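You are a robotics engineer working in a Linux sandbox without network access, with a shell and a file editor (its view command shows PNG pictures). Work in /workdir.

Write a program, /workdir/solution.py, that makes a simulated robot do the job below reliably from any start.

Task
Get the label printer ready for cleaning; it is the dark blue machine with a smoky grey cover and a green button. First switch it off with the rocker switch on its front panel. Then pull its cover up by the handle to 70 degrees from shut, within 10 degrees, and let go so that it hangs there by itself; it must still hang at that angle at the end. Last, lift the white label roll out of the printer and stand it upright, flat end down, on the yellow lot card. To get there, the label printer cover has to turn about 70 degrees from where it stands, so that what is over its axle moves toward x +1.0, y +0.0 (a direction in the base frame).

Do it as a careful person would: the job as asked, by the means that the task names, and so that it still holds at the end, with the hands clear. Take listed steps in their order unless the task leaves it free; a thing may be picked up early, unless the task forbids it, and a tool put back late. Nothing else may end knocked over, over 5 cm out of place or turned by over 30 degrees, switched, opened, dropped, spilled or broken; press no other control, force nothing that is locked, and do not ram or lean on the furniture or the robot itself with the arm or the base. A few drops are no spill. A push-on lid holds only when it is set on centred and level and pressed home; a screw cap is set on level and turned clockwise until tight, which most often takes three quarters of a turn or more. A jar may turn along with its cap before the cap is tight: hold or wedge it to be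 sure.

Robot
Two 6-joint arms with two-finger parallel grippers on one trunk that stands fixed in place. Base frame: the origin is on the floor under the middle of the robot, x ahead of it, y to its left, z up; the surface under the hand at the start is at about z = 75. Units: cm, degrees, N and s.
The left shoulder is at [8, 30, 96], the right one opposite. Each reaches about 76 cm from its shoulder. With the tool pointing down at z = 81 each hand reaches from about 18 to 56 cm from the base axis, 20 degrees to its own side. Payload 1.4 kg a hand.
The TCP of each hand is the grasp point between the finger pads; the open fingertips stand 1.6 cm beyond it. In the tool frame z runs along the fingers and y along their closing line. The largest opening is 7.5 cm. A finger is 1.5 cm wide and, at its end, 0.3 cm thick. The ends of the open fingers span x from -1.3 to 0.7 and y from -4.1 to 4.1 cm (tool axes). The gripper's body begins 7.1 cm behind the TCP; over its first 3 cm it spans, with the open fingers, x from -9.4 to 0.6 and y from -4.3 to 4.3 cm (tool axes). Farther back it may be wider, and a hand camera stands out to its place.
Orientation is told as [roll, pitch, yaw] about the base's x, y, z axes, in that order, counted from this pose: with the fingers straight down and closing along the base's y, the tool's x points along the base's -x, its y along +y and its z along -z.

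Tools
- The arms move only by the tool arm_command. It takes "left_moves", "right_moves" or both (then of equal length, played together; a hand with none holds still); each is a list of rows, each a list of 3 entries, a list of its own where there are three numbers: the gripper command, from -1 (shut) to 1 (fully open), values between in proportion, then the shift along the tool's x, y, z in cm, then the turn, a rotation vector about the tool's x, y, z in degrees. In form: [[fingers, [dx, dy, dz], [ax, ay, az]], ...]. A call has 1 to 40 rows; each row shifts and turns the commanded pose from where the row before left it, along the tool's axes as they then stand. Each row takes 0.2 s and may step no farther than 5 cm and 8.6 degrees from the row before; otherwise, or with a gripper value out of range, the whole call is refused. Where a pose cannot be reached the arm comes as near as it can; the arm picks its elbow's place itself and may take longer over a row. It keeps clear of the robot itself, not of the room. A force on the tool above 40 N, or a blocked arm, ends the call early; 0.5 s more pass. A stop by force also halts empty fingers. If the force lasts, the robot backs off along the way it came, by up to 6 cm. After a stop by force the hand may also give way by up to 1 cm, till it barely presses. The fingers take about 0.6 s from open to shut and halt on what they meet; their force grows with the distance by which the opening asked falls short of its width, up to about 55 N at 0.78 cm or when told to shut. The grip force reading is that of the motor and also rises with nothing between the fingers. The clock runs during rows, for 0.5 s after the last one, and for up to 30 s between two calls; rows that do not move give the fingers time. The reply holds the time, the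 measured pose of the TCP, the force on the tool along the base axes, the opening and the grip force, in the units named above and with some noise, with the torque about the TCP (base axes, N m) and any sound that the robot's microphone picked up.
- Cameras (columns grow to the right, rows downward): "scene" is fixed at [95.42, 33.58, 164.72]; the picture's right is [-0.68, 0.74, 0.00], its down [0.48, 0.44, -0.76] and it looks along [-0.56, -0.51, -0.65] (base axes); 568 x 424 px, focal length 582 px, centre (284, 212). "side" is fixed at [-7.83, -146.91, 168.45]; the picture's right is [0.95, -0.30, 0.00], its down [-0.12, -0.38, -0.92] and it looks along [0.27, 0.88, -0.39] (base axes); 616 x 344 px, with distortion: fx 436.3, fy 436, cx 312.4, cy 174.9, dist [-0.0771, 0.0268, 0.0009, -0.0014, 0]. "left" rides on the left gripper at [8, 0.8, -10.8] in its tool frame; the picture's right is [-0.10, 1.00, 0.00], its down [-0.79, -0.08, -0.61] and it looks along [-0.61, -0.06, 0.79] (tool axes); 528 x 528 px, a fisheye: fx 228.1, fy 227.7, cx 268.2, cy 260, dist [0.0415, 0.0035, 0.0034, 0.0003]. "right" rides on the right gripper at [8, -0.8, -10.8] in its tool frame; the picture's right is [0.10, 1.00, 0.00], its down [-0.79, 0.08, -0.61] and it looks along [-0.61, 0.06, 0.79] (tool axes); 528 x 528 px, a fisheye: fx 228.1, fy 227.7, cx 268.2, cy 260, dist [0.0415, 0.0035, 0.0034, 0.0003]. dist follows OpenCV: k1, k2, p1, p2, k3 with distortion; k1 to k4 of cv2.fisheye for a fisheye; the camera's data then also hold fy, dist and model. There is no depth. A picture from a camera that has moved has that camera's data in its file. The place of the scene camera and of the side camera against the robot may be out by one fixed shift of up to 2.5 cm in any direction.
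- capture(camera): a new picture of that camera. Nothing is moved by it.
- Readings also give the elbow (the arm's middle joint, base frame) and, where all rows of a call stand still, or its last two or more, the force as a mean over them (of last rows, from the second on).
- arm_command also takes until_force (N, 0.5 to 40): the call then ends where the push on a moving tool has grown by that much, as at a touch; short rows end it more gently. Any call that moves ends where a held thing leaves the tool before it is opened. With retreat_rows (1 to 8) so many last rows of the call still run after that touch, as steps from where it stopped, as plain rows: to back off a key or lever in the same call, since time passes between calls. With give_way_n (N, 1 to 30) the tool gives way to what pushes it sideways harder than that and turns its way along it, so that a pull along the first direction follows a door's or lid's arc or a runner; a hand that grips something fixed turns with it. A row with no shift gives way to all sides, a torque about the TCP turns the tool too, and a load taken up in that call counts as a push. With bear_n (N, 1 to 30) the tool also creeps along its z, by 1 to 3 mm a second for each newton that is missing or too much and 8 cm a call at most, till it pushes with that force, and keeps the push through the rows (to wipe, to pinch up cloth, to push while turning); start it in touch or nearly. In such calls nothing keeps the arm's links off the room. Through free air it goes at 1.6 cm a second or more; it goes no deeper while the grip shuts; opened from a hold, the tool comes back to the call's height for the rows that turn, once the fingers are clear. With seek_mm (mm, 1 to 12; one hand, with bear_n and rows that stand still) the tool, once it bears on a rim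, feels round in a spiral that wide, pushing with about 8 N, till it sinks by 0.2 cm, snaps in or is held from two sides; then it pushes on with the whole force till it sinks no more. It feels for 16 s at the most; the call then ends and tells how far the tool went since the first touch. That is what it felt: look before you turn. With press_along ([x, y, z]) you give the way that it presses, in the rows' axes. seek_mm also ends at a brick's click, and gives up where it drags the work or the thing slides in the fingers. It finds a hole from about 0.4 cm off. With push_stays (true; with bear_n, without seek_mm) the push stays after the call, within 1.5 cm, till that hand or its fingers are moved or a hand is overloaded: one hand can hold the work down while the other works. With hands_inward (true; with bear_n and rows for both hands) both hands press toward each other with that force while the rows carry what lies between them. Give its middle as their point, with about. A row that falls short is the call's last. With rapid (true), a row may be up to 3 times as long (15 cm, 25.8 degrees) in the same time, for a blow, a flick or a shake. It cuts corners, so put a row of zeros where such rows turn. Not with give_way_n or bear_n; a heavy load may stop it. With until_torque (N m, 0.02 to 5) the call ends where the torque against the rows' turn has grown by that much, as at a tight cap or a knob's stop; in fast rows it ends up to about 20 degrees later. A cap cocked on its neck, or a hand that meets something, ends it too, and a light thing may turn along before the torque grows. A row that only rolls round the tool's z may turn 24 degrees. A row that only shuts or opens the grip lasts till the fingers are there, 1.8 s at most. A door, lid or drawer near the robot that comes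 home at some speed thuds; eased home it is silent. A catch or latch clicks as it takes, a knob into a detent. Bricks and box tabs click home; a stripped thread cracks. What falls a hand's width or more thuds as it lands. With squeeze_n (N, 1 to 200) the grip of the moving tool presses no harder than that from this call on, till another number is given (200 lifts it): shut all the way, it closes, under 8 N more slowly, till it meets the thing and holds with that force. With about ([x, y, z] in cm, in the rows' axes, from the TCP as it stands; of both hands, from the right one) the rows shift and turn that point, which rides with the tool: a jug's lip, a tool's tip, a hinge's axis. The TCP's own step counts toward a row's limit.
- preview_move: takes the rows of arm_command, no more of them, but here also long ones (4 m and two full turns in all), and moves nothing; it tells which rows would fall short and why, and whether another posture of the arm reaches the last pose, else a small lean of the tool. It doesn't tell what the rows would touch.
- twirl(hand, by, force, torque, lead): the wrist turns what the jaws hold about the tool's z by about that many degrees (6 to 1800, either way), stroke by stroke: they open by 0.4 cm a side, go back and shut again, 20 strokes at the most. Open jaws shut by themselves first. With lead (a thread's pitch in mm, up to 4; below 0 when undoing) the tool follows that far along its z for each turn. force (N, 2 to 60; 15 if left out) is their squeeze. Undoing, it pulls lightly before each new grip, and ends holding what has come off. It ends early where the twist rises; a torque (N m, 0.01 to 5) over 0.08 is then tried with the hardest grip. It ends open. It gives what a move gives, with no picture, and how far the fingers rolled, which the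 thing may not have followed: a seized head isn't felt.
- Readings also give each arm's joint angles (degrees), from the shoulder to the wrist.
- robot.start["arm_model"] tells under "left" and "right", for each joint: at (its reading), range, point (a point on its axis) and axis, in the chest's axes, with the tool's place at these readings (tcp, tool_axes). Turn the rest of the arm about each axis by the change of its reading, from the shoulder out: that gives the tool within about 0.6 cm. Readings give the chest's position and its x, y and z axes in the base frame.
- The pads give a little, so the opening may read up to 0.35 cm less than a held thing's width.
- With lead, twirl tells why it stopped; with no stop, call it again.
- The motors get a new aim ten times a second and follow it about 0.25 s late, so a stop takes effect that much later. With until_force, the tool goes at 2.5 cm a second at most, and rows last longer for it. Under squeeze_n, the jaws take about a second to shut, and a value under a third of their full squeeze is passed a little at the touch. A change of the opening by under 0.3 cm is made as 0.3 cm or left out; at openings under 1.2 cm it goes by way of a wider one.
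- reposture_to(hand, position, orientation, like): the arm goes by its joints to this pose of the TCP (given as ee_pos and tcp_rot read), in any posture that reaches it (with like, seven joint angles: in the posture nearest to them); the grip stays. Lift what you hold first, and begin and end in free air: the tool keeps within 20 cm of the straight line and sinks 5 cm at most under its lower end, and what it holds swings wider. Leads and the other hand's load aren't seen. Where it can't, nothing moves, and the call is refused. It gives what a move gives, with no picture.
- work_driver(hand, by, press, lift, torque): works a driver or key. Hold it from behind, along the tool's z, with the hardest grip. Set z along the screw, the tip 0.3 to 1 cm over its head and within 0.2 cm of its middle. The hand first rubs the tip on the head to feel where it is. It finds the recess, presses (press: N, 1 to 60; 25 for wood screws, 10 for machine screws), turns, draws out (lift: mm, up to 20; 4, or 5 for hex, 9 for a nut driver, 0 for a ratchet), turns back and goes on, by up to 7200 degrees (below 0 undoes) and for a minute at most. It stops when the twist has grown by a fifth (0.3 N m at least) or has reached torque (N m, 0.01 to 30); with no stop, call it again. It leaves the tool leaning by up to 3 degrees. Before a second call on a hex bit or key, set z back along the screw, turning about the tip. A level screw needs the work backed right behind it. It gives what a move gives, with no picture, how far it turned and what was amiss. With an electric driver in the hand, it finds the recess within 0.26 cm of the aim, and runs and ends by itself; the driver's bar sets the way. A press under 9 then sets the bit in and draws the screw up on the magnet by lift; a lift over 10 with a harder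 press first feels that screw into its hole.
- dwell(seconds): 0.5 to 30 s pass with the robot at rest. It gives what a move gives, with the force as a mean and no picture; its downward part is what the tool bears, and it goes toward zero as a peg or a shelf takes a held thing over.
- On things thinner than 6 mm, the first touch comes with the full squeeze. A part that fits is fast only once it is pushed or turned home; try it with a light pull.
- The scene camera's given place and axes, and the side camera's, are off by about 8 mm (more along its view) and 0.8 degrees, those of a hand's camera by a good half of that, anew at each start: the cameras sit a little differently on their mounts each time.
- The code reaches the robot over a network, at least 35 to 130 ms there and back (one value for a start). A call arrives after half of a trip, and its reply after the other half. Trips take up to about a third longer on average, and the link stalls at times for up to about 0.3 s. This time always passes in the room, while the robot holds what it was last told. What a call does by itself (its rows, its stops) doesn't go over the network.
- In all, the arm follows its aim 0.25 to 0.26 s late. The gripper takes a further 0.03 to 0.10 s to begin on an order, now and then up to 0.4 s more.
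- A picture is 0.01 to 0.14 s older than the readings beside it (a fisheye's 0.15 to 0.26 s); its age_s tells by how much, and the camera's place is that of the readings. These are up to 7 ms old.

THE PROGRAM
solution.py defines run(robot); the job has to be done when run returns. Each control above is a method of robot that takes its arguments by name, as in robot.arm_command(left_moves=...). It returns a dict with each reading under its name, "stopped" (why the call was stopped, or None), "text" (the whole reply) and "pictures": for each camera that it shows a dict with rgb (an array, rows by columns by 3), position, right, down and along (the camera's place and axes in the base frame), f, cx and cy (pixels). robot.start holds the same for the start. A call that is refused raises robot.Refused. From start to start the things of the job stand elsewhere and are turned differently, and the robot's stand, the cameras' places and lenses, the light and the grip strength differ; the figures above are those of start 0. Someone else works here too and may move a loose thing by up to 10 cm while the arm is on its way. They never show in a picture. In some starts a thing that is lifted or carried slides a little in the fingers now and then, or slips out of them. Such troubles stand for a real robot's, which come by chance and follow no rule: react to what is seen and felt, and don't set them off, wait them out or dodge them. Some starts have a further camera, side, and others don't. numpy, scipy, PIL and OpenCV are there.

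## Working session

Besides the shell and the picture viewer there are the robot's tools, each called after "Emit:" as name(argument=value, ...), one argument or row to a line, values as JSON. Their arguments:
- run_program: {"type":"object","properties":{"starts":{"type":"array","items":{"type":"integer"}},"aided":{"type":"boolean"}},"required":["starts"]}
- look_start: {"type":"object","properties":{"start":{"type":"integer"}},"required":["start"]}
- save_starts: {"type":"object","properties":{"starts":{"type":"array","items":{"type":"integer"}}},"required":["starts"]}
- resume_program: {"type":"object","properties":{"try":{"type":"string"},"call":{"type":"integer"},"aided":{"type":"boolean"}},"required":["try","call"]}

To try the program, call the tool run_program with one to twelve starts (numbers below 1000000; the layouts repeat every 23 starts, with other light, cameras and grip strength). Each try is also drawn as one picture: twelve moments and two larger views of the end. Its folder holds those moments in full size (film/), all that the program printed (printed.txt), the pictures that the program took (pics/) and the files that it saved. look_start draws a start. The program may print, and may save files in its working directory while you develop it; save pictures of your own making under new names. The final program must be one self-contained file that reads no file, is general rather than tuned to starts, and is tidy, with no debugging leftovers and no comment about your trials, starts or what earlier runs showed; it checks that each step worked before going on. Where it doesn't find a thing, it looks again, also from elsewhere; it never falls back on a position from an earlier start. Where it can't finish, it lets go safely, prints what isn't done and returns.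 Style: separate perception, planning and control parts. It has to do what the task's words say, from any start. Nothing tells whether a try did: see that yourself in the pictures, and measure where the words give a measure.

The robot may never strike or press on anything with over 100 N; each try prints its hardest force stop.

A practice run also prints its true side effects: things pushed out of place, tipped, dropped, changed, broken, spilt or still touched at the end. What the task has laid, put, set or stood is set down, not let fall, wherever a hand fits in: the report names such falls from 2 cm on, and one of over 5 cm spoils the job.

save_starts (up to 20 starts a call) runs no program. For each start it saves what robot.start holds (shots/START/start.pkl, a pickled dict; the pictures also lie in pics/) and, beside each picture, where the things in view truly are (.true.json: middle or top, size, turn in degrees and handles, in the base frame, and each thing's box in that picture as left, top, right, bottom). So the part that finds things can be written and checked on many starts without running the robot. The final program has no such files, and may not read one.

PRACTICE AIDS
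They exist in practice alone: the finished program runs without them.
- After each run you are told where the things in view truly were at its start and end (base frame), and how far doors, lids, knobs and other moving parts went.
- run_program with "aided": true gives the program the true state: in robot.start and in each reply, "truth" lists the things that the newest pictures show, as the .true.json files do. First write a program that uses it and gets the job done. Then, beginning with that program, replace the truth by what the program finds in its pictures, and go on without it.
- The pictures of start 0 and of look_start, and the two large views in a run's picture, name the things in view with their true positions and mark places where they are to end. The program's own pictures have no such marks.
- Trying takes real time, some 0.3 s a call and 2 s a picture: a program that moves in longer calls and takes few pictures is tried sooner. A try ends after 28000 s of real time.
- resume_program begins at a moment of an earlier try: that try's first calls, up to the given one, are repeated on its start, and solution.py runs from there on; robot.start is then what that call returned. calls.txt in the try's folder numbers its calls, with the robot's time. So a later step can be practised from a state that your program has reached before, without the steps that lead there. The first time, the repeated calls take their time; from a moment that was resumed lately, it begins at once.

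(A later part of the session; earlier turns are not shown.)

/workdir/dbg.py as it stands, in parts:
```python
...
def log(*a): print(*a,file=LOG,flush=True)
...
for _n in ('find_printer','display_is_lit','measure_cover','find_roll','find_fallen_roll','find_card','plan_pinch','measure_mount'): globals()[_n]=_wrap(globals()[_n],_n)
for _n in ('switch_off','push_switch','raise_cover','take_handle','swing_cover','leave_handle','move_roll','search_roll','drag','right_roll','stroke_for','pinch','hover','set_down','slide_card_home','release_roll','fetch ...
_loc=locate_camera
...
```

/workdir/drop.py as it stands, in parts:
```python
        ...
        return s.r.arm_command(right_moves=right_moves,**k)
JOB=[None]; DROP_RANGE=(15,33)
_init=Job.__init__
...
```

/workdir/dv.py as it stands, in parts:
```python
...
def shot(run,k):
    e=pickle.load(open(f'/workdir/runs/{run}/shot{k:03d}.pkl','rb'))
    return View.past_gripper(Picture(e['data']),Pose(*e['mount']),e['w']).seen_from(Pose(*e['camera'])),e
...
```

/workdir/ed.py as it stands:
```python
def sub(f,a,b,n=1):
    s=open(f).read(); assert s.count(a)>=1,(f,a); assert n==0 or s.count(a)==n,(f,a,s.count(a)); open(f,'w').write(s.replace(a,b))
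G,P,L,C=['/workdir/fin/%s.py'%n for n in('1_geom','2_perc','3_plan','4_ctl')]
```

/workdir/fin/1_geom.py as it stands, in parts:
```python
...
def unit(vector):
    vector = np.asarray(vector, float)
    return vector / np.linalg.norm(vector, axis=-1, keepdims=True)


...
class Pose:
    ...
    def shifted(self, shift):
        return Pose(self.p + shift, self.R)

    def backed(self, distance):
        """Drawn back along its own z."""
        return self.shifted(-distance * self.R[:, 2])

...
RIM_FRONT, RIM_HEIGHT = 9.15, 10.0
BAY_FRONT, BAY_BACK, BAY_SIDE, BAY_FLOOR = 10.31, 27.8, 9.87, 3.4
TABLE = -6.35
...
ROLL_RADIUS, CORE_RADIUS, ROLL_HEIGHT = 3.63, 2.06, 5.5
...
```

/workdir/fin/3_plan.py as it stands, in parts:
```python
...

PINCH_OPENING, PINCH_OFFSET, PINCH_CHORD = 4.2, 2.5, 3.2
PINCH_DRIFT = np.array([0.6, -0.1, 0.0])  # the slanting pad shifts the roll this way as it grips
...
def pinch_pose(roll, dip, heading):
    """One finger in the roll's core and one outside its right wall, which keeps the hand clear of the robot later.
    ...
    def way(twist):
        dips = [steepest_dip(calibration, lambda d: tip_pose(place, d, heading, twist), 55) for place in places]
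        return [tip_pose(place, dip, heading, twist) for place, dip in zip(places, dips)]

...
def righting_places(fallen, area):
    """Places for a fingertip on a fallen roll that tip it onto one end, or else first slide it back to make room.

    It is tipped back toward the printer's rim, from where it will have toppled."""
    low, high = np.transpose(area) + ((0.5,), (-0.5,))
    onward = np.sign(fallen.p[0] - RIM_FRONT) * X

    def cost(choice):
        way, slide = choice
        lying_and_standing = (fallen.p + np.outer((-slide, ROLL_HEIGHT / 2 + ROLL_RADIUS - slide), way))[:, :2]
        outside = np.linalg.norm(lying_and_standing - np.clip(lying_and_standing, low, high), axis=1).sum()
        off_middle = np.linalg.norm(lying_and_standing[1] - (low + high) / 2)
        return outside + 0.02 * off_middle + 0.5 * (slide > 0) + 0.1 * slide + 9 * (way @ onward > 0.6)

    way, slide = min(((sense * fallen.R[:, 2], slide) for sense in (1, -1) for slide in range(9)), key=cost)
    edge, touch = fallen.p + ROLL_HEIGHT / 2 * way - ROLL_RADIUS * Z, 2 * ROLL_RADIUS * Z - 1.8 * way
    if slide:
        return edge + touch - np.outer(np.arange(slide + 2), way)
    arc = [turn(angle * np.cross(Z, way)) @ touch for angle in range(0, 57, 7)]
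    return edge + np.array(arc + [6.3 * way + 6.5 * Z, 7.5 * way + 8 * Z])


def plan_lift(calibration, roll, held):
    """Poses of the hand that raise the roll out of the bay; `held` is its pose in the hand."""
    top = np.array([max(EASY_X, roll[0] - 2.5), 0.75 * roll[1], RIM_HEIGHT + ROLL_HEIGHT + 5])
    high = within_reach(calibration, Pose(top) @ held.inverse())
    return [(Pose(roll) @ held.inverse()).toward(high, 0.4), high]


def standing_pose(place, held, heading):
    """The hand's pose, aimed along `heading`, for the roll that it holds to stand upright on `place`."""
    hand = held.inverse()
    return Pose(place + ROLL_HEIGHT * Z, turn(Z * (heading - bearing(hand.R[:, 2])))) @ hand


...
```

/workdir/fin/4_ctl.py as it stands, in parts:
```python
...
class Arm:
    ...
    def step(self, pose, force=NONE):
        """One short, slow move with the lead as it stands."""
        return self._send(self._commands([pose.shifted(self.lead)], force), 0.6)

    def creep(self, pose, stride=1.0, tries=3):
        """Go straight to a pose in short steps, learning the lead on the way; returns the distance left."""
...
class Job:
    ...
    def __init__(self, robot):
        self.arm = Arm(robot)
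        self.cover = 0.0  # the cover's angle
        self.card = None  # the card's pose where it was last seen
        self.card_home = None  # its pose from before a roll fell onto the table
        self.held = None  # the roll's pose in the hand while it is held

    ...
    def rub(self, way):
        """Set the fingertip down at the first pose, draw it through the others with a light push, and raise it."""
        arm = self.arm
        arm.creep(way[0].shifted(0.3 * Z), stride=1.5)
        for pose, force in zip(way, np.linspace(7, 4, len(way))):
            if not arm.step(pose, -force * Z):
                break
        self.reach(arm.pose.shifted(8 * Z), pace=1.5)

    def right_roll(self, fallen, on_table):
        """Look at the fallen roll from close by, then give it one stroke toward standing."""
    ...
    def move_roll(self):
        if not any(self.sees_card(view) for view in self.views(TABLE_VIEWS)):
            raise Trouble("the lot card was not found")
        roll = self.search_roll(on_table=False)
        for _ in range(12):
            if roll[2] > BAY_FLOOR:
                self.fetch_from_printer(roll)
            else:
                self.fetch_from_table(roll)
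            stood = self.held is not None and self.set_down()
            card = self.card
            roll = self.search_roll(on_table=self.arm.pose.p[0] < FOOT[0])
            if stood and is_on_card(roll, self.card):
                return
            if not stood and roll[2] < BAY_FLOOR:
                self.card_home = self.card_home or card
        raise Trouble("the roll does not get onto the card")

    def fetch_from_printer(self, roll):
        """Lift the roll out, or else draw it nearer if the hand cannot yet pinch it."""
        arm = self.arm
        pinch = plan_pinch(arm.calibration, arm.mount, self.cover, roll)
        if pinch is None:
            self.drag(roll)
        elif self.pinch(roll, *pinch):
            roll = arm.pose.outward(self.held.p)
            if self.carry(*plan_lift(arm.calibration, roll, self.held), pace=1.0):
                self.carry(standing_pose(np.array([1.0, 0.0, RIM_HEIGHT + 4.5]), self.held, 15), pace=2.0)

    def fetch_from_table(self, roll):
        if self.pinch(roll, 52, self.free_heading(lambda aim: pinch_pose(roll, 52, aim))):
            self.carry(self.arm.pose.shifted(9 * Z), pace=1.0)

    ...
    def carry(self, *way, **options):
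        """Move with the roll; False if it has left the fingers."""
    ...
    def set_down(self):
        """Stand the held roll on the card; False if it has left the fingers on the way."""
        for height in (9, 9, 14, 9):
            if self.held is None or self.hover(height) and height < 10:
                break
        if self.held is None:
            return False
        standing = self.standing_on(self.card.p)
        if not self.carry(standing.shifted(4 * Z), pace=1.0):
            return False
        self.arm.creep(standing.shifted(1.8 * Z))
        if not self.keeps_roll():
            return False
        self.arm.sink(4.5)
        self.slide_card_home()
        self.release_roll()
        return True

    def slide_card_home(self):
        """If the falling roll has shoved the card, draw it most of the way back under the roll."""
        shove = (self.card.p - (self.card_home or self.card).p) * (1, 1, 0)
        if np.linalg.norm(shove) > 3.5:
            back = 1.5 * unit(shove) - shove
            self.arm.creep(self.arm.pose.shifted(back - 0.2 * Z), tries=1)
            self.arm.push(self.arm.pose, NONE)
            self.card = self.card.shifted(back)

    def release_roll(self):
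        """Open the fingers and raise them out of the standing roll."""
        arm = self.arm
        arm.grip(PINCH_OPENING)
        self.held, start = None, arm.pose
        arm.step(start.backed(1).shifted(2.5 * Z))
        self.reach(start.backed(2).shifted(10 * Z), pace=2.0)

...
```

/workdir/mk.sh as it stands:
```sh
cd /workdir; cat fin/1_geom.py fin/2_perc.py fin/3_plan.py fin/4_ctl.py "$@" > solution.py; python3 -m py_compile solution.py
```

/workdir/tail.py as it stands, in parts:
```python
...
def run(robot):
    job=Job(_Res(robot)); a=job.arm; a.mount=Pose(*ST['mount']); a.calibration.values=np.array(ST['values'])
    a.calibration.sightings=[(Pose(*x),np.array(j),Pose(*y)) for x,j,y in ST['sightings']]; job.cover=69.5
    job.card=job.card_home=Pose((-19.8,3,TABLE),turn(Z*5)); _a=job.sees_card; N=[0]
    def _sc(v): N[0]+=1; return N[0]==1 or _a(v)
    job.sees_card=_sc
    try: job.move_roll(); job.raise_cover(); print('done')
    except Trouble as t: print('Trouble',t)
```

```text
truly, at the start (base frame, cm): label printer power switch middle [48.2, -6.2, 82.8], turned to 50.0 degrees (shut 0.0, open 50.0); label printer cover middle [67.9, -15.0, 92.8], turned to -0.0 degrees (shut 0.0, open 100.0); lot card middle [29.0, -12.0, 75.0], turned -85.0 degrees; date coder heat switch middle [47.3, 29.0, 81.8], turned to -0.0 degrees (shut 0.0, open 50.0); pre-inked stamp middle [35.0, -26.0, 78.9], turned -90.0 degrees; label printer print button middle [49.0, -22.8, 82.9], slid to -0.0 (shut 0.0, open 0.5); packing list middle [32.0, 15.0, 75.0], its own corners [[23.9, 5.0, 75.0], [38.6, 4.0, 75.0], [40.1, 25.0, 75.0], [25.4, 26.0, 75.0]], 100% lying open; sample pouch middle [32.0, 47.0, 75.2]; pouch sealer time dial middle [47.9, 57.0, 82.2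], turned to 0.0 degrees (shut 0.0, open 120.0); check weigher pan middle [65.5, -53.0, 86.8], slid to -0.0 (shut -0.3, open 1.1); check weigher tare button middle [50.0, -63.0, 82.9], slid to -0.0 (shut 0.0, open 0.5); pouch sealer power switch middle [48.2, 64.5, 82.8], turned to 50.0 degrees (shut 0.0, open 50.0); date coder arm middle [70.0, 19.0, 105.8], turned to -0.0 degrees (shut 0.0, open 34.0); sample pouch middle [32.0, 63.0, 75.2]; pouch sealer arm middle [67.4, 60.0, 96.4], turned to -0.0 degrees (shut 0.0, open 32.0)
truly, at the end (base frame, cm): label printer power switch middle [47.3, -6.2, 81.8], turned to -0.0 degrees (shut 0.0, open 50.0); label printer cover middle [75.4, -15.0, 101.7], turned to 68.6 degrees (shut 0.0, open 100.0); started label roll middle [29.0, -12.1, 77.8], turned -46.0 degrees; lot card middle [29.0, -12.0, 75.0], turned -85.0 degrees; date coder heat switch middle [47.3, 29.0, 81.8], turned to -0.0 degrees (shut 0.0, open 50.0); packing list middle [32.0, 15.0, 75.0], its own corners [[23.9, 5.0, 75.0], [38.6, 4.0, 75.0], [40.1, 25.0, 75.0], [25.4, 26.0, 75.0]], 100% lying open; sample pouch middle [32.0, 47.0, 75.2]; label printer print button middle [49.0, -22.8, 82.9], slid to -0.0 (shut 0.0, open 0.5); pouch sealer time dial middle [47.9, 57.0, 82.2], turned to 0.0 degrees (shut 0.0, open 120.0); pre-inked stamp middle [35.0, -26.0, 78.9], turned -90.0 degrees; pouch sealer power switch middle [48.2, 64.5, 82.8], turned to 50.0 degrees (shut 0.0, open 50.0); sample pouch middle [32.0, 63.0, 75.2]; date coder arm middle [70.0, 19.0, 105.8], turned to -0.0 degrees (shut 0.0, open 34.0); check weigher power switch middle [49.2, -42.2, 82.8], turned to 50.0 degrees (shut 0.0, open 50.0); pouch sealer arm middle [67.4, 60.0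, 96.4], turned to -0.0 degrees (shut 0.0, open 32.0)
truly, parts that move: label printer power switch turns from 0 (shut) to 50 (open) degrees: 50 at the start, -0 to 50 on the way, -0 at the end; label printer cover turns from 0 (shut) to 100 (open) degrees: -0 at the start, -0 to 68.7 on the way, 68.6 at the end; date coder heat switch turns from 0 (shut) to 50 (open) degrees: -0 at the start, -0 to -0 on the way, -0 at the end; label printer print button slides from 0 (shut) to 5 (open) mm: -0 at the start, -0 to -0 on the way, -0 at the end; pouch sealer time dial turns from 0 (shut) to 120 (open) degrees: 0 at the start, 0 to 0 on the way, 0 at the end; check weigher pan slides from -3 (shut) to 11 (open) mm: -0 at the start, -0 to -0 on the way, -0 at the end; check weigher tare button slides from 0 (shut) to 5 (open) mm: -0 at the start, -0 to -0 on the way, -0 at the end; pouch sealer power switch turns from 0 (shut) to 50 (open) degrees: 50 at the start, 50 to 50 on the way, 50 at the end
drop at 32.6
The printer is off, its cover hangs at 70 degrees and the roll stands on the lot card.

start 9: the program ran to its end; ended at 387 s after 264 calls; force stops 0; side effects: label roll in tipped; label roll in was dropped, not set down; picture: runs/035_start9/film.png
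truly, at the start (base frame, cm): label printer power switch middle [48.2, -1.2, 82.8], turned to 50.0 degrees (shut 0.0, open 50.0); label printer cover middle [67.9, -10.0, 92.8], turned to -0.0 degrees (shut 0.0, open 100.0); lot card middle [29.0, -7.0, 75.0], turned -85.0 degrees; date coder heat switch middle [47.3, 34.0, 81.8], turned to -0.0 degrees (shut 0.0, open 50.0); check weigher power switch middle [49.2, -37.2, 82.8], turned to 50.0 degrees (shut 0.0, open 50.0); pre-inked stamp middle [35.0, -21.0, 78.9], turned -90.0 degrees; label printer print button middle [49.0, -17.8, 82.9], slid to -0.0 (shut 0.0, open 0.5); packing list middle [32.0, 20.0, 75.0], its own corners [[23.9, 10.0, 75.0], [38.6, 9.0, 75.0], [40.1, 30.0, 75.0], [25.4, 31.0, 75.0]], 100% lying open; sample pouch middle [32.0, 52.0, 75.2]; check weigher tare button middle [50.0, -58.0, 82.9], slid to -0.0 (shut 0.0, open 0.5); check weigher pan middle [65.5, -48.0, 86.8], slid to -0.0 (shut -0.3, open 1.1); pouch sealer time dial middle [47.9, 62.0, 82.2], turned to 0.0 degrees (shut 0.0, open 120.0); date coder arm middle [70.0, 24.0, 105.8], turned to -0.0 degrees (shut 0.0, open 34.0); pouch sealer power switch middle [48.2, 69.5, 82.8], turned to 50.0 degrees (shut 0.0, open 50.0); sample pouch middle [32.0, 68.0, 75.2]; code scanner power switch middle [49.2, -72.0, 82.8], turned to 50.0 degrees (shut 0.0, open 50.0)
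truly, at the end (base frame, cm): label printer power switch middle [47.3, -1.2, 81.8], turned to -0.0 degrees (shut 0.0, open 50.0); label printer cover middle [75.7, -10.0, 101.8], turned to 70.2 degrees (shut 0.0, open 100.0); started label roll middle [70.3, -9.9, 88.3], turned -89.0 degrees; lot card middle [29.0, -7.0, 75.0], turned -85.0 degrees; date coder heat switch middle [47.3, 34.0, 81.8], turned to -0.0 degrees (shut 0.0, open 50.0); packing list middle [32.0, 20.0, 75.0], its own corners [[23.9, 10.0, 75.0], [38.6, 9.0, 75.0], [40.1, 30.0, 75.0], [25.4, 31.0, 75.0]], 100% lying open; label printer print button middle [49.0, -17.8, 82.9], slid to -0.0 (shut 0.0, open 0.5); sample pouch middle [32.0, 52.0, 75.2]; pouch sealer time dial middle [47.9, 62.0, 82.2], turned to 0.0 degrees (shut 0.0, open 120.0); date coder arm middle [70.0, 24.0, 105.8], turned to -0.0 degrees (shut 0.0, open 34.0); check weigher power switch middle [49.2, -37.2, 82.8], turned to 50.0 degrees (shut 0.0, open 50.0); bare label core middle [91.0, -10.0, 77.7], turned -90.0 degrees; check weigher pan middle [65.5, -48.0, 86.8], slid to -0.0 (shut -0.3, open 1.1); pre-inked stamp middle [35.0, -21.0, 78.9], turned -90.0 degrees; pouch sealer power switch middle [48.2, 69.5, 82.8], turned to 50.0 degrees (shut 0.0, open 50.0); sample pouch middle [32.0, 68.0, 75.2]
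truly, parts that move: label printer power switch turns from 0 (shut) to 50 (open) degrees: 50 at the start, -0 to 50 on the way, -0 at the end; label printer cover turns from 0 (shut) to 100 (open) degrees: -0 at the start, -0 to 70.3 on the way, 70.2 at the end; date coder heat switch turns from 0 (shut) to 50 (open) degrees: -0 at the start, -0 to -0 on the way, -0 at the end; check weigher power switch turns from 0 (shut) to 50 (open) degrees: 50 at the start, 50 to 50 on the way, 50 at the end; label printer print button slides from 0 (shut) to 5 (open) mm: -0 at the start, -0 to -0 on the way, -0 at the end; check weigher tare button slides from 0 (shut) to 5 (open) mm: -0 at the start, -0 to -0 on the way, -0 at the end; check weigher pan slides from -3 (shut) to 11 (open) mm: -0 at the start, -0 to -0 on the way, -0 at the end; pouch sealer time dial turns from 0 (shut) to 120 (open) degrees: 0 at the start, 0 to 0 on the way, 0 at the end
drop at 16.8
Stopped: the roll has fallen on its side and does not come upright
Not done: standing the roll on the lot card; making sure that the cover still hangs at its angle

start 10: the program ran to its end; ended at 200 s after 153 calls; force stops 0; side effects: none; picture: runs/035_start10/film.png
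truly, at the start (base frame, cm): label printer power switch middle [48.2, 3.8, 82.8], turned to 50.0 degrees (shut 0.0, open 50.0); label printer cover middle [67.9, -5.0, 92.8], turned to -0.0 degrees (shut 0.0, open 100.0); lot card middle [29.0, -2.0, 75.0], turned -85.0 degrees; check weigher power switch middle [49.2, -32.2, 82.8], turned to 50.0 degrees (shut 0.0, open 50.0); date coder heat switch middle [47.3, 39.0, 81.8], turned to -0.0 degrees (shut 0.0, open 50.0); packing list middle [32.0, 25.0, 75.0], its own corners [[23.9, 15.0, 75.0], [38.6, 14.0, 75.0], [40.1, 35.0, 75.0], [25.4, 36.0, 75.0]], 100% lying open; pre-inked stamp middle [35.0, -16.0, 78.9], turned -90.0 degrees; label printer print button middle [49.0, -12.8, 82.9], slid to -0.0 (shut 0.0, open 0.5); check weigher tare button middle [50.0, -53.0, 82.9], slid to -0.0 (shut 0.0, open 0.5); check weigher pan middle [65.5, -43.0, 86.8], slid to -0.0 (shut -0.3, open 1.1); sample pouch middle [32.0, 57.0, 75.2]; date coder arm middle [70.0, 29.0, 105.8], turned to -0.0 degrees (shut 0.0, open 34.0); pouch sealer time dial middle [47.9, 67.0, 82.2], turned to 0.0 degrees (shut 0.0, open 120.0); code scanner power switch middle [49.2, -67.0, 82.8], turned to 50.0 degrees (shut 0.0, open 50.0)
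truly, at the end (base frame, cm): label printer power switch middle [47.3, 3.8, 81.8], turned to -0.0 degrees (shut 0.0, open 50.0); label printer cover middle [75.7, -5.0, 101.8], turned to 70.1 degrees (shut 0.0, open 100.0); started label roll middle [28.7, -1.9, 77.8], turned -122.0 degrees; lot card middle [29.1, -1.9, 75.0], turned -85.0 degrees; date coder heat switch middle [47.3, 39.0, 81.8], turned to -0.0 degrees (shut 0.0, open 50.0); packing list middle [32.0, 25.0, 75.0], its own corners [[23.9, 15.0, 75.0], [38.6, 14.0, 75.0], [40.1, 35.0, 75.0], [25.4, 36.0, 75.0]], 100% lying open; label printer print button middle [49.0, -12.8, 82.9], slid to -0.0 (shut 0.0, open 0.5); sample pouch middle [32.0, 57.0, 75.2]; pre-inked stamp middle [35.0, -16.0, 78.9], turned -90.0 degrees; date coder arm middle [70.0, 29.0, 105.8], turned to -0.0 degrees (shut 0.0, open 34.0); check weigher power switch middle [49.2, -32.2, 82.8], turned to 50.0 degrees (shut 0.0, open 50.0); pouch sealer time dial middle [47.9, 67.0, 82.2], turned to 0.0 degrees (shut 0.0, open 120.0)
truly, parts that move: label printer power switch turns from 0 (shut) to 50 (open) degrees: 50 at the start, -0 to 50 on the way, -0 at the end; label printer cover turns from 0 (shut) to 100 (open) degrees: -0 at the start, -0 to 70.1 on the way, 70.1 at the end; check weigher power switch turns from 0 (shut) to 50 (open) degrees: 50 at the start, 50 to 50 on the way, 50 at the end; date coder heat switch turns from 0 (shut) to 50 (open) degrees: -0 at the start, -0 to -0 on the way, -0 at the end; label printer print button slides from 0 (shut) to 5 (open) mm: -0 at the start, -0 to -0 on the way, -0 at the end; check weigher tare button slides from 0 (shut) to 5 (open) mm: -0 at the start, -0 to -0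 on the way, -0 at the end; check weigher pan slides from -3 (shut) to 11 (open) mm: -0 at the start, -0 to -0 on the way, -0 at the end; date coder arm turns from 0 (shut) to 34 (open) degrees: -0 at the start, -0 to -0 on the way, -0 at the end
drop at 20.6
The printer is off, its cover hangs at 73 degrees and the roll stands on the lot card.

start 11: the program ran to its end; ended at 188 s after 170 calls; force stops 0; side effects: label roll in tipped; picture: runs/035_start11/film.png
truly, at the start (base frame, cm): label printer power switch middle [43.2, -6.2, 82.8], turned to 50.0 degrees (shut 0.0, open 50.0); label printer cover middle [62.9, -15.0, 92.8], turned to -0.0 degrees (shut 0.0, open 100.0); lot card middle [24.0, -12.0, 75.0], turned -85.0 degrees; date coder heat switch middle [42.3, 29.0, 81.8], turned to -0.0 degrees (shut 0.0, open 50.0); label printer print button middle [44.0, -22.8, 82.9], slid to -0.0 (shut 0.0, open 0.5); check weigher power switch middle [44.2, -42.2, 82.8], turned to 50.0 degrees (shut 0.0, open 50.0); pre-inked stamp middle [30.0, -26.0, 78.9], turned -90.0 degrees; packing list middle [27.0, 15.0, 75.0], its own corners [[18.9, 5.0, 75.0], [33.6, 4.0, 75.0], [35.1, 25.0, 75.0], [20.4, 26.0, 75.0]], 100% lying open; sample pouch middle [27.0, 47.0, 75.2]; pouch sealer time dial middle [42.9, 57.0, 82.2], turned to 0.0 degrees (shut 0.0, open 120.0); check weigher pan middle [60.5, -53.0, 86.8], slid to -0.0 (shut -0.3, open 1.1); date coder arm middle [65.0, 19.0, 105.8], turned to -0.0 degrees (shut 0.0, open 34.0); check weigher tare button middle [45.0, -63.0, 82.9], slid to -0.0 (shut 0.0, open 0.5); pouch sealer power switch middle [43.2, 64.5, 82.8], turned to 50.0 degrees (shut 0.0, open 50.0); sample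 pouch middle [27.0, 63.0, 75.2]; pouch sealer arm middle [62.4, 60.0, 96.4], turned to -0.0 degrees (shut 0.0, open 32.0)
truly, at the end (base frame, cm): label printer power switch middle [42.3, -6.2, 81.8], turned to -0.0 degrees (shut 0.0, open 50.0); label printer cover middle [70.5, -15.0, 101.7], turned to 69.2 degrees (shut 0.0, open 100.0); started label roll middle [22.3, -12.1, 77.8], turned -162.0 degrees; lot card middle [21.9, -11.6, 75.0], turned -97.0 degrees; date coder heat switch middle [42.3, 29.0, 81.8], turned to -0.0 degrees (shut 0.0, open 50.0); packing list middle [27.0, 15.0, 75.0], its own corners [[18.9, 5.0, 75.0], [33.6, 4.0, 75.0], [35.1, 25.0, 75.0], [20.4, 26.0, 75.0]], 100% lying open; sample pouch middle [27.0, 47.0, 75.2]; label printer print button middle [44.0, -22.8, 82.9], slid to -0.0 (shut 0.0, open 0.5); pouch sealer time dial middle [42.9, 57.0, 82.2], turned to 0.0 degrees (shut 0.0, open 120.0); date coder arm middle [65.0, 19.0, 105.8], turned to -0.0 degrees (shut 0.0, open 34.0); pre-inked stamp middle [30.0, -26.0, 78.9], turned -90.0 degrees; pouch sealer power switch middle [43.2, 64.5, 82.8], turned to 50.0 degrees (shut 0.0, open 50.0); check weigher power switch middle [44.2, -42.2, 82.8], turned to 50.0 degrees (shut 0.0, open 50.0); sample pouch middle [27.0, 63.0, 75.2]; pouch sealer arm middle [62.4, 60.0, 96.4], turned to -0.0 degrees (shut 0.0, open 32.0)
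truly, parts that move: label printer power switch turns from 0 (shut) to 50 (open) degrees: 50 at the start, -0 to 50 on the way, -0 at the end; label printer cover turns from 0 (shut) to 100 (open) degrees: -0 at the start, -0 to 69.2 on the way, 69.2 at the end; date coder heat switch turns from 0 (shut) to 50 (open) degrees: -0 at the start, -0 to -0 on the way, -0 at the end; label printer print button slides from 0 (shut) to 5 (open) mm: -0 at the start, -0 to -0 on the way, -0 at the end; check weigher power switch turns from 0 (shut) to 50 (open) degrees: 50 at the start, 50 to 50 on the way, 50 at the end; pouch sealer time dial turns from 0 (shut) to 120 (open) degrees: 0 at the start, 0 to 0 on the way, 0 at the end; check weigher pan slides from -3 (shut) to 11 (open) mm: -0 at the start, -0 to -0 on the way, -0 at the end; date coder arm turns from 0 (shut) to 34 (open) degrees: -0 at the start, -0 to -0 on the way, -0 at the end
drop at 24.3
The printer is off, its cover hangs at 70 degrees and the roll stands on the lot card.

start 13: the program ran to its end; ended at 458 s after 373 calls; force stops 0; side effects: none; picture: runs/035_start13/film.png
truly, at the start (base frame, cm): label printer power switch middle [48.2, -1.2, 82.8], turned to 50.0 degrees (shut 0.0, open 50.0); label printer cover middle [67.9, -10.0, 92.8], turned to -0.0 degrees (shut 0.0, open 100.0); lot card middle [29.0, -7.0, 75.0], turned -85.0 degrees; date coder heat switch middle [47.3, 34.0, 81.8], turned to -0.0 degrees (shut 0.0, open 50.0); check weigher power switch middle [49.2, -37.2, 82.8], turned to 50.0 degrees (shut 0.0, open 50.0); pre-inked stamp middle [35.0, -21.0, 78.9], turned -90.0 degrees; label printer print button middle [49.0, -17.8, 82.9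], slid to -0.0 (shut 0.0, open 0.5); packing list middle [32.0, 20.0, 75.0], its own corners [[23.9, 10.0, 75.0], [38.6, 9.0, 75.0], [40.1, 30.0, 75.0], [25.4, 31.0, 75.0]], 100% lying open; sample pouch middle [32.0, 52.0, 75.2]; check weigher tare button middle [50.0, -58.0, 82.9], slid to -0.0 (shut 0.0, open 0.5); check weigher pan middle [65.5, -48.0, 86.8], slid to -0.0 (shut -0.3, open 1.1); pouch sealer time dial middle [47.9, 62.0, 82.2], turned to 0.0 degrees (shut 0.0, open 120.0); date coder arm middle [70.0, 24.0, 105.8], turned to -0.0 degrees (shut 0.0, open 34.0); pouch sealer power switch middle [48.2, 69.5, 82.8], turned to 50.0 degrees (shut 0.0, open 50.0); sample pouch middle [32.0, 68.0, 75.2]; code scanner power switch middle [49.2, -72.0, 82.8], turned to 50.0 degrees (shut 0.0, open 50.0)
truly, at the end (base frame, cm): label printer power switch middle [47.3, -1.2, 81.8], turned to -0.0 degrees (shut 0.0, open 50.0); label printer cover middle [75.4, -10.0, 101.7], turned to 68.5 degrees (shut 0.0, open 100.0); lot card middle [26.3, -5.3, 75.0], turned -107.0 degrees; date coder heat switch middle [47.3, 34.0, 81.8], turned to -0.0 degrees (shut 0.0, open 50.0); packing list middle [32.0, 20.0, 75.0], its own corners [[23.9, 10.0, 75.0], [38.6, 9.0, 75.0], [40.1, 30.0, 75.0], [25.4, 31.0, 75.0]], 100% lying open; label printer print button middle [49.0, -17.8, 82.9], slid to -0.0 (shut 0.0, open 0.5); sample pouch middle [32.0, 52.0, 75.2]; pre-inked stamp middle [35.0, -21.0, 78.9], turned -90.0 degrees; pouch sealer time dial middle [47.9, 62.0, 82.2], turned to 0.0 degrees (shut 0.0, open 120.0); date coder arm middle [70.0, 24.0, 105.8], turned to -0.0 degrees (shut 0.0, open 34.0); check weigher power switch middle [49.2, -37.2, 82.8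], turned to 50.0 degrees (shut 0.0, open 50.0); pouch sealer power switch middle [48.2, 69.5, 82.8], turned to 50.0 degrees (shut 0.0, open 50.0); sample pouch middle [32.0, 68.0, 75.2]
truly, parts that move: label printer power switch turns from 0 (shut) to 50 (open) degrees: 50 at the start, -0 to 50 on the way, -0 at the end; label printer cover turns from 0 (shut) to 100 (open) degrees: -0 at the start, -0 to 68.6 on the way, 68.5 at the end; date coder heat switch turns from 0 (shut) to 50 (open) degrees: -0 at the start, -0 to -0 on the way, -0 at the end; check weigher power switch turns from 0 (shut) to 50 (open) degrees: 50 at the start, 50 to 50 on the way, 50 at the end; label printer print button slides from 0 (shut) to 5 (open) mm: -0 at the start, -0 to -0 on the way, -0 at the end; check weigher tare button slides from 0 (shut) to 5 (open) mm: -0 at the start, -0 to -0 on the way, -0 at the end; check weigher pan slides from -3 (shut) to 11 (open) mm: -0 at the start, -0 to -0 on the way, -0 at the end; pouch sealer time dial turns from 0 (shut) to 120 (open) degrees: 0 at the start, 0 to 0 on the way, 0 at the end
drop at 31.7
The printer is off, its cover hangs at 71 degrees and the roll stands on the lot card.

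start 14: the program ran to its end; ended at 540 s after 452 calls; force stops 1, the hardest at 40 N; side effects: label roll in tipped; picture: runs/035_start14/film.png
truly, at the start (base frame, cm): label printer power switch middle [48.2, -1.2, 82.8], turned to 50.0 degrees (shut 0.0, open 50.0); label printer cover middle [67.9, -10.0, 92.8], turned to -0.0 degrees (shut 0.0, open 100.0); lot card middle [29.0, -7.0, 75.0], turned -85.0 degrees; date coder heat switch middle [47.3, 34.0, 81.8], turned to -0.0 degrees (shut 0.0, open 50.0); check weigher power switch middle [49.2, -37.2, 82.8], turned to 50.0 degrees (shut 0.0, open 50.0); pre-inked stamp middle [35.0, -21.0, 78.9], turned -90.0 degrees; label printer print button middle [49.0, -17.8, 82.9], slid to -0.0 (shut 0.0, open 0.5); packing list middle [32.0, 20.0, 75.0], its own corners [[23.9, 10.0, 75.0], [38.6, 9.0, 75.0], [40.1, 30.0, 75.0], [25.4, 31.0, 75.0]], 100% lying open; sample pouch middle [32.0, 52.0, 75.2]; check weigher tare button middle [50.0, -58.0, 82.9], slid to -0.0 (shut 0.0, open 0.5); check weigher pan middle [65.5, -48.0, 86.8], slid to -0.0 (shut -0.3, open 1.1); pouch sealer time dial middle [47.9, 62.0, 82.2], turned to 0.0 degrees (shut 0.0, open 120.0); date coder arm middle [70.0, 24.0, 105.8], turned to -0.0 degrees (shut 0.0, open 34.0); pouch sealer power switch middle [48.2, 69.5, 82.8], turned to 50.0 degrees (shut 0.0, open 50.0); sample pouch middle [32.0, 68.0, 75.2]; code scanner power switch middle [49.2, -72.0, 82.8], turned to 50.0 degrees (shut 0.0, open 50.0)
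truly, at the end (base frame, cm): label printer power switch middle [47.3, -1.2, 81.8], turned to -0.0 degrees (shut 0.0, open 50.0); label printer cover middle [75.4, -10.0, 101.7], turned to 68.4 degrees (shut 0.0, open 100.0); started label roll middle [28.2, -5.0, 77.8], turned 73.0 degrees; lot card middle [27.4, -3.8, 75.0], turned -95.0 degrees; date coder heat switch middle [47.3, 34.0, 81.8], turned to -0.0 degrees (shut 0.0, open 50.0); packing list middle [32.0, 20.0, 75.0], its own corners [[23.9, 10.0, 75.0], [38.6, 9.0, 75.0], [40.1, 30.0, 75.0], [25.4, 31.0, 75.0]], 100% lying open; label printer print button middle [49.0, -17.8, 82.9], slid to -0.0 (shut 0.0, open 0.5); sample pouch middle [32.0, 52.0, 75.2]; pre-inked stamp middle [35.0, -21.0, 78.9], turned -90.0 degrees; pouch sealer time dial middle [47.9, 62.0, 82.2], turned to 0.0 degrees (shut 0.0, open 120.0); date coder arm middle [70.0, 24.0, 105.8], turned to -0.0 degrees (shut 0.0, open 34.0); check weigher power switch middle [49.2, -37.2, 82.8], turned to 50.0 degrees (shut 0.0, open 50.0); pouch sealer power switch middle [48.2, 69.5, 82.8], turned to 50.0 degrees (shut 0.0, open 50.0); sample pouch middle [32.0, 68.0, 75.2]
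truly, parts that move: label printer power switch turns from 0 (shut) to 50 (open) degrees: 50 at the start, -0 to 50 on the way, -0 at the end; label printer cover turns from 0 (shut) to 100 (open) degrees: -0 at the start, -0 to 68.8 on the way, 68.4 at the end; date coder heat switch turns from 0 (shut) to 50 (open) degrees: -0 at the start, -0 to -0 on the way, -0 at the end; check weigher power switch turns from 0 (shut) to 50 (open) degrees: 50 at the start, 50 to 50 on the way, 50 at the end; label printer print button slides from 0 (shut) to 5 (open) mm: -0 at the start, -0 to -0 on the way, -0 at the end; check weigher tare button slides from 0 (shut) to 5 (open) mm: -0 at the start, -0 to -0 on the way, -0 at the end; check weigher pan slides from -3 (shut) to 11 (open) mm: -0 at the start, -0 to -0 on the way, -0 at the end; pouch sealer time dial turns from 0 (shut) to 120 (open) degrees: 0 at the start, 0 to 0 on the way, 0 at the end
drop at 23.7
The printer is off, its cover hangs at 71 degrees and the roll stands on the lot card.
```

```bash
cd /workdir; cat > ds.sh <<'E'
# steps and true roll places after the drop
for r in "$@"; do echo "## $r"; sed -n '/DROPPED/,$p' runs/$r/log.txt | awk '/DROPPED/{print substr($0,1,48)} /^== (right_roll|drag|pinch|slide_card_home|release_roll)/{s=$2; if(s=="right_roll") s=s" "$3$4" "$6$7$8; printf "%s; ",s} /^  shot.*roll/{match($0,/roll \[[^]]*\] [^ ]*/); x=substr($0,RSTART+5,RLENGTH-5); gsub(/ +/," ",x); match($0,/card \[[^]]*\] [^ ]*/); c=substr($0,RSTART,RLENGTH); gsub(/ +/," ",c); if(x!=o) printf "\n  %s %s %s: ",$2,x,(c!=oc?c:""); o=x; oc=c} /force|out of reach/{printf "[STOP %s] ",$2}'; echo; done
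E
bash ds.sh 035_start{0,9,2,13,14,4,11,5,1} | cut -c1-170
```

```text
## 035_start0
t 166.0 at [ 6.56 -3.07 18.77] dip 54 h 11 lag [

  13 [17.2 -1.1 9.75] 90/90.0 card [-19.8 3. -6.4] 0/-85.0: right_roll P[17.01-1.21 90.0.]False; 
  15 [21.5 -0.5 9.65] 90/91.0 : right_roll P[20.91-0.53 1.90.-1.]; 
  17 [13.2 -0.9 9.65] 90/90.0 : right_roll P[12.85-0.95 90.2.]False; 
  19 [21.3 0.2 9.65] 90/91.0 : right_roll P[20.880.17 0.90.-0.]; 
  21 [13.2 -0.3 9.65] 90/90.0 : right_roll P[12.78-0.34 90.1.]False; 
  23 [21.5 0.7 9.65] 90/91.0 : right_roll P[20.760.58 90.0.]False; 
  26 [13.2 0.1 9.65] 90/90.0 : right_roll P[12.81-0.04 90.3.]False; 
## 035_start9
t 150.6 at [ 6.58 -2.48 18.91] dip 47 h 13 lag [

  13 [18.2 -0.6 9.75] 90/-90.0 card [-19.8 3. -6.4] 0/-85.0: right_roll P[17.95-0.67 0.90.-0.]; 
  16 [21.6 -0.7 9.65] 90/-88.0 : right_roll P[21.39-0.65 90.1.]False; 
  21 [13.2 -2. 9.65] 90/-90.0 : right_roll P[12.8-2.25 90.6.]False; 
  23 [21.3 0. 9.65] 90/-89.0 : right_roll P[20.79-0.09 4.90.-4.]; 
  25 [13.2 -0.8 9.65] 90/-90.0 : right_roll P[12.71-0.84 90.1.]False; 
  27 [21.4 0.4 9.75] 90/-88.0 : right_roll P[20.910.28 0.90.-0.]; 
  30 [13.2 -0.4 9.65] 90/-90.0 : right_roll P[12.84-0.78 89.15.]False; 
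## 035_start2
t 122.7 at [-7.35 -1.21 13.93] dip 55 h 26 lag [

  11 [-12.7 -0.3 -0.05] 90/88.0 card [-19.8 3. -6.4] 0/-85.0: right_roll P[-12.82-0.09 2.127.]True; 
  13 [-12.7 -0.5 -0.15] 90/88.0 : right_roll P[-12.88-0.29 1.90.-1.]; 
  15 [-12.9 -0.4 -0.15] 90/88.0 : right_roll P[-13.07-0.22 1.90.-1.]; right_roll P[-13.09-0.23 1.90.-1.]; 
  19 [-13. -0.4 -0.15] 90/88.0 card [-19.9 3. -6.4] 0/-86.0: right_roll P[-13.2-0.27 1.90.-1.]; 
  21 [-13.1 -0.5 -0.15] 90/88.0 card [-20. 3. -6.4] 0/-86.0: right_roll P[-13.24-0.27 2.126.]True; 
  23 [-13.1 -0.5 -0.15] 90/89.0 : right_roll P[-13.27-0.3 2.90.-2.]; 
## 035_start13
t 155.4 at [-7.26 -1.09 13.82] dip 54 h 25 lag [

  13 [-13.1 -0.2 -0.05] 90/-90.0 card [-21.1 3.1 -6.4] 0/-92.0: right_roll P[-13.23-0. 1.127.]True; 
  15 [-13.2 0.6 -0.05] 90/-91.0 : right_roll P[-13.350.76 1.127.]True; 
  17 [-14.8 0.5 -0.05] 89/-91.0 card [-21.3 3.2 -6.4] 0/-92.0: right_roll P[-14.940.71 2.126.]True; 
  19 [-16.4 0.6 -0.05] 89/-92.0 : right_roll P[-16.570.86 3.126.]True; 
  21 [-18.3 0.9 -0.05] 89/-96.0 card [-21.7 3.2 -6.4] 0/-92.0: right_roll P[-18.431.15 5.90.-5.]; 
  23 [-20. 1.3 -0.05] 89/-101.0 card [-22.2 3.3 -6.4] 0/-92.0: right_roll P[-20.121.49 11.122.]True; 
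  25 [-16.6 0.5 -0.95] 0/-122.0 card [-23.7 3.9 -6.4] 0/-100.0: pinch; 
  27 [-24.3 2.9 8.75] 1/-103.0 : slide_card_home; release_roll; 
  28 [-21.3 3.8 -0.85] 0/-101.0 card [-23.8 4.4 -6.4] 0/-98.0: pinch; 
  30 [-24.2 4. 8.85] 1/-92.0 card [-23.7 4.7 -6.4] 0/-100.0: slide_card_home; release_roll; 
  31 [-21.2 3.6 -0.85] 0/-94.0 card [-22.6 4.3 -6.4] 0/-102.0: pinch; 
  33 [-23. 3.9 8.65] 4/-98.0 card [-22.4 4.7 -6.4] 0/-103.0: slide_card_home; release_roll; 
  34 [-22.2 5.1 -0.85] 0/-102.0 card [-22.5 4.7 -6.4] 0/-107.0: 
## 035_start14
t 168.2 at [ 1.21 -2.58 18.97] dip 49 h 16 lag [

  17 [-20.2 7.9 -0.85] 180/45.0 card [-23.7 6.2 -6.4] 0/-85.0: pinch; 
  19 [-24.1 5.7 8.75] 179/58.0 : slide_card_home; release_roll; 
  20 [-21.1 4. -0.85] 180/55.0 card [-23.6 6.2 -6.4] 0/-85.0: pinch; 
  22 [-23.9 5.2 8.35] 179/66.0 card [-23.3 6. -6.4] 0/-86.0: slide_card_home; release_roll; 
  23 [-21.1 4.3 -0.85] 180/63.0 card [-23. 6.2 -6.4] 0/-86.0: pinch; 
  25 [-23.4 5.4 8.55] 179/75.0 card [-22.8 6.3 -6.4] 0/-86.0: slide_card_home; release_roll; 
  26 [-20.4 4.4 -0.85] 180/72.0 card [-22.4 6.5 -6.4] 0/-87.0: pinch; 
  28 [-22.8 5.8 8.55] 178/76.0 card [-22.4 6.6 -6.4] 0/-87.0: slide_card_home; release_roll; 
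  29 [-21. 4.4 -0.85] 180/77.0 card [-22.6 6.3 -6.4] 0/-87.0: pinch; [STOP 397.4] 
  31 [-22.9 5.9 8.45] 176/76.0 card [-22.2 6.6 -6.4] 0/-89.0: slide_card_home; release_roll; 
  32 [-20.8 5. -0.85] 180/76.0 card [-22.6 6.7 -6.4] 0/-90.0: pinch; 
  34 [-23.1 6.2 8.35] 177/80.0 card [-22.5 6.8 -6.4] 0/-90.0: slide_card_home; release_roll; 
  35 [-20.5 5. -0.85] 180/78.0 card [-22.4 6.8 -6.4] 0/-90.0: pinch; 
  37 [-22.9 6.6 8.25] 174/77.0 card [-21.9 7. -6.4] 0/-91.0: slide_card_home; release_roll; 
  38 [-20.6 5. -0.85] 180/73.0 card [-21.4 6.2 -6.4] 0/-95.0: 
## 035_start4
t 117.9 at [-5.37 -1.5  14.86] dip 54 h 29 lag [

  11 [-19. -2. -0.85] 180/84.0 card [-20.4 2.8 -6.4] 0/-86.0: pinch; [STOP 130.9] [STOP 131.8] pinch; 
  15 [-21.5 2.2 7.65] 178/90.0 card [-20.2 2.9 -6.4] 0/-87.0: slide_card_home; release_roll; 
  16 [-19.6 2.6 -0.85] 180/86.0 card [-19.5 3.2 -6.4] 0/-88.0: 
## 035_start11
t 115.5 at [ 1.02 -2.55 18.63] dip 54 h 15 lag [

  14 [-23.9 -1. -0.85] 180/-148.0 card [-23.7 2.7 -6.4] 0/-98.0: pinch; 
  16 [-24. 2. 8.95] 179/-158.0 card [-23.5 2.6 -6.4] 0/-96.0: slide_card_home; release_roll; 
  17 [-21.5 2.9 -0.85] 180/-162.0 card [-21.9 3.4 -6.4] 0/-97.0: 
## 035_start5
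t 161.8 at [ 1.31 -2.67 18.62] dip 55 h 15 lag [

  16 [-26.3 -2.5 -0.85] 1/46.0 card [-22.6 4.3 -6.4] 0/-86.0: pinch; 
  18 [-23.7 3.6 8.15] 3/25.0 card [-22.7 4.5 -6.4] 0/-87.0: slide_card_home; release_roll; 
  19 [-22.7 4.6 -0.85] 0/24.0 card [-22.6 4.6 -6.4] 0/-87.0: 
## 035_start1
t 192.9 at [15.3  -2.17 17.57] dip 46 h 11 lag [

  17 [15.5 -0.3 8.85] 0/110.0 card [-19.8 3. -6.4] 0/-85.0: pinch; 
  19 [-20. 2.3 7.95] 4/131.0 : slide_card_home; release_roll; 
  20 [-20. 3.1 -0.85] 0/129.0 card [-19.9 3. -6.4] 0/-85.0: 
```

```bash
cd /workdir; grep -B6 -A4 '^t 130.9' runs/035_start4/log.txt | cut -c1-260; echo; grep -B9 -A3 '^t 397.4' runs/035_start14/log.txt | cut -c1-220; echo; sed -n '/right_roll/,/shot 13/p' runs/035_start2/log.txt | grep '^t' | cut -c1-100 | tail -9
```

```text
t 127.2 at [-19.3   -6.17   4.58] dip 52 h 52 lag [0.1 0.1 0.3] F [0 1 1] w 4.16  
  shot 12 switch -0.0  cover 68.9 roll [-19.    -2.    -0.85] 180/84.0 card [-20.4   2.8  -6.4] 0/-86.0
     locate [-0.03 -0.99 -0.55] [ 0.4 -1.7  0.8]
     find_roll -> [-19.25  -2.07  -0.93]
t 128.7 at [-19.03  -6.39   3.35] dip 50 h 52 lag [0.2 0.1 0.3] F [-1 -2  1] w 4.16  
t 129.9 at [-18.69  -5.71   2.38] dip 50 h 52 lag [0.3 0.3 0.3] F [ 0 -2  1] w 4.16  
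t 130.9 at [-18.63  -5.61   2.07] dip 50 h 52 lag [0. 0. 0.] F [-1 -1  2] w 4.16  ["right hand out of reach, approached as far as the arm can: row 2 (row 2: the arm would meet the robot's body; short by 0.5 cm and 0.0 degrees)"]
t 131.8 at [-18.63  -5.6    2.07] dip 50 h 52 lag [0. 0. 0.] F [ 1 -1  2] w 4.16  ["right hand out of reach, approached as far as the arm can: row 1 (row 1: the arm would meet the robot's body; short by 0.4 cm and 0.0 degrees)"]
t 133.6 at [-19.74  -6.12   7.81] dip 53 h 53 lag [-0.3  0.1 -0.4] F [ 0  1 -2] w 4.16  
== search_roll
t 136.0 at [-12.22  -0.17  17.65] dip 89 h 10 lag [-0.2 -0.2 -0.3] F [-4 -2 -3] w 7.47  

     find_card -> P[-22.86   6.49  -6.02]/[0. 0. 2.]
== fetch_from_table [-21.15   4.62  -0.44]
== pinch [-21.15   4.62  -0.44] 52 40
t 393.0 at [-22.17   0.34   5.29] dip 51 h 40 lag [ 0.2 -0.   1. ] F [ 1 -1  1] w 4.19  
  shot 30 switch -0.0  cover 68.4 roll [-21.     4.4   -0.85] 180/77.0 card [-22.6   6.3  -6.4] 0/-87.0
     locate [-0.18 -0.13 -0.44] [ 0.8 -1.2  0.2]
     find_roll -> [-21.29   4.43  -1.03]
t 394.8 at [-21.9    0.62   3.83] dip 50 h 40 lag [0.3 0.  0.8] F [0 0 2] w 4.19  
t 396.2 at [-21.7    0.89   2.52] dip 50 h 39 lag [ 0.1 -0.   0.6] F [-1 -2  0] w 4.19  
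t 397.4 at [-21.45   1.02   1.75] dip 51 h 39 lag [0. 0. 0.] F [-2  0  2] w 4.19  ["right hand out of reach, approached as far as the arm can: row 3 (row 3: the arm would meet the robot's body; short by 0.4 cm and 0.0 de
t 398.6 at [-21.34   1.1    0.75] dip 52 h 39 lag [-0.2 -0.2 -0.3] F [-2 -2  1] w 4.19  
t 399.8 at [-20.89   1.5    0.19] dip 52 h 39 lag [-0.3 -0.2 -0.3] F [-3 -2  2] w 4.19  
t 401.0 at [-20.48   1.82  -0.43] dip 52 h 39 lag [-0.3 -0.3 -0.2] F [-2 -2  2] w 4.19  

t 235.9 at [-12.12  -0.39   2.91] dip 79 h 37 lag [0.4 0.1 0.5] F [0 0 2] w 0.0  
t 236.8 at [-12.25  -0.42   2.8 ] dip 79 h 37 lag [0.4 0.1 0.4] F [0 0 1] w 0.0  
t 238.2 at [-12.44  -0.41   2.52] dip 79 h 37 lag [1.3 0.3 1.6] F [ 1  0 10] w 0.0  
t 239.6 at [-12.53  -0.39   2.53] dip 78 h 34 lag [1.9 0.3 1.3] F [4 0 8] w 0.0  
t 240.8 at [-12.64  -0.41   2.53] dip 76 h 29 lag [2.6 0.2 1. ] F [4 0 5] w 0.0  
t 243.0 at [-12.67  -0.4    9.95] dip 76 h 30 lag [-0.   0.  -0.6] F [-1 -1 -1] w 0.0  
t 244.0 at [-12.51  -0.3    9.91] dip 76 h 30 lag [ 0.2  0.1 -0. ] F [5 0 1] w 0.0  
t 245.8 at [-12.64  -0.39   9.72] dip 76 h 30 lag [ 0.   0.  -0.2] F [3 1 0] w 3.01  
t 247.6 at [-13.81  -0.98  14.02] dip 76 h 29 lag [-0.1  0.  -0.6] F [ 0  0 -2] w 3.01  
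```

```bash
cd /workdir; python3 - <<'E'
from ed import *
s=open(C).read(); a=s.index('    def slide_card_home'); b=s.index('    def release_roll'); open(C,'w').write(s[:a]+s[b:])
sub(C,'        self.slide_card_home()\n','')
sub(C,'''        self.card_home = None  # its pose from before a roll fell onto the table
''','')
sub(C,'''            card = self.card
            roll = self.search_roll''','''            roll = self.search_roll''')
sub(C,'''            if not stood and roll[2] < BAY_FLOOR:
                self.card_home = self.card_home or card
''','')
sub('dbg.py',"'slide_card_home',","")
sub('res.py',"job.card=job.card_home=","job.card=")
sub(C,'''        arm.creep(way[0].shifted(0.3 * Z), stride=1.5)
        for pose, force in zip(way, np.linspace(7, 4, len(way))):
            if not arm.step(pose, -force * Z):
                break
''','''        arm.creep(way[0].shifted(0.3 * Z), stride=1.5)
        arm.step(way[0], -6 * Z)
        pull = 0.45 * unit((way[-1].p - way[0].p) * (1, 1, 0)) - Z
        for pose, force in zip(way, np.linspace(6, 4, len(way))):
            if not arm.step(pose, force * pull):
                break
''')
sub(L,'2 * ROLL_RADIUS * Z - 1.8 * way','2 * ROLL_RADIUS * Z - 0.9 * way')
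sub(L,'range(0, 57, 7)','range(0, 50, 7)')
sub(C,'''            if self.carry(*plan_lift(arm.calibration, roll, self.held), pace=1.0):
                self.carry(standing_pose(np.array([1.0, 0.0, RIM_HEIGHT + 4.5]), self.held, 15), pace=2.0)
''','''            if self.carry(*plan_lift(arm.calibration, roll, self.held), pace=1.0):
                self.carry(*(standing_pose(place, self.held, heading) for place, heading in WAY_OUT), pace=2.0)
''')
sub(L,'''PINCH_OPENING, PINCH''','''# The roll's way from the bay over the print head and down the panel: its foot's places and the hand's headings.
WAY_OUT = [(np.array([1.0, 0.0, RIM_HEIGHT + 4.5]), 15), (np.array([-9.5, 2.0, TABLE + 6]), 40)]

PINCH_OPENING, PINCH''')
sub(C,'for height in (9, 9, 14, 9):','for height in (6, 6, 13, 6):')
sub(C,'self.carry(self.arm.pose.shifted(9 * Z), pace=1.0)','self.carry(self.arm.pose.shifted(7 * Z), pace=1.0)')
sub(C,'lambda aim: pinch_pose(roll, 52, aim))','lambda aim: pinch_pose(roll, 52, aim).backed(3))')
sub(C,'''        if not self.carry(standing.shifted(4 * Z), pace=1.0):
            return False
        self.arm.creep(standing.shifted(1.8 * Z))
''','''        if not self.carry(standing.shifted(4 * Z), pace=1.0):
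            return False
        self.arm.creep(standing.shifted(1.8 * Z))
''')
sub('drop.py','DROP_RANGE=(15,33)','DROP_RANGE=(14,38)')
E
grep -n 'shot' runs/035_start9/log.txt | sed -n 14,15p | cut -c1-90; python3 res.py 035_start9 13; bash mk.sh dbg.py tail.py
```

```text
161:  shot 13 switch -0.0  cover 70.2 roll [18.2  -0.6   9.75] 90/-90.0 card [-19.8   3.  
173:  shot 14 switch -0.0  cover 70.2 roll [18.2  -0.6   9.75] 90/-90.0 card [-19.8   3.  
call 118
```

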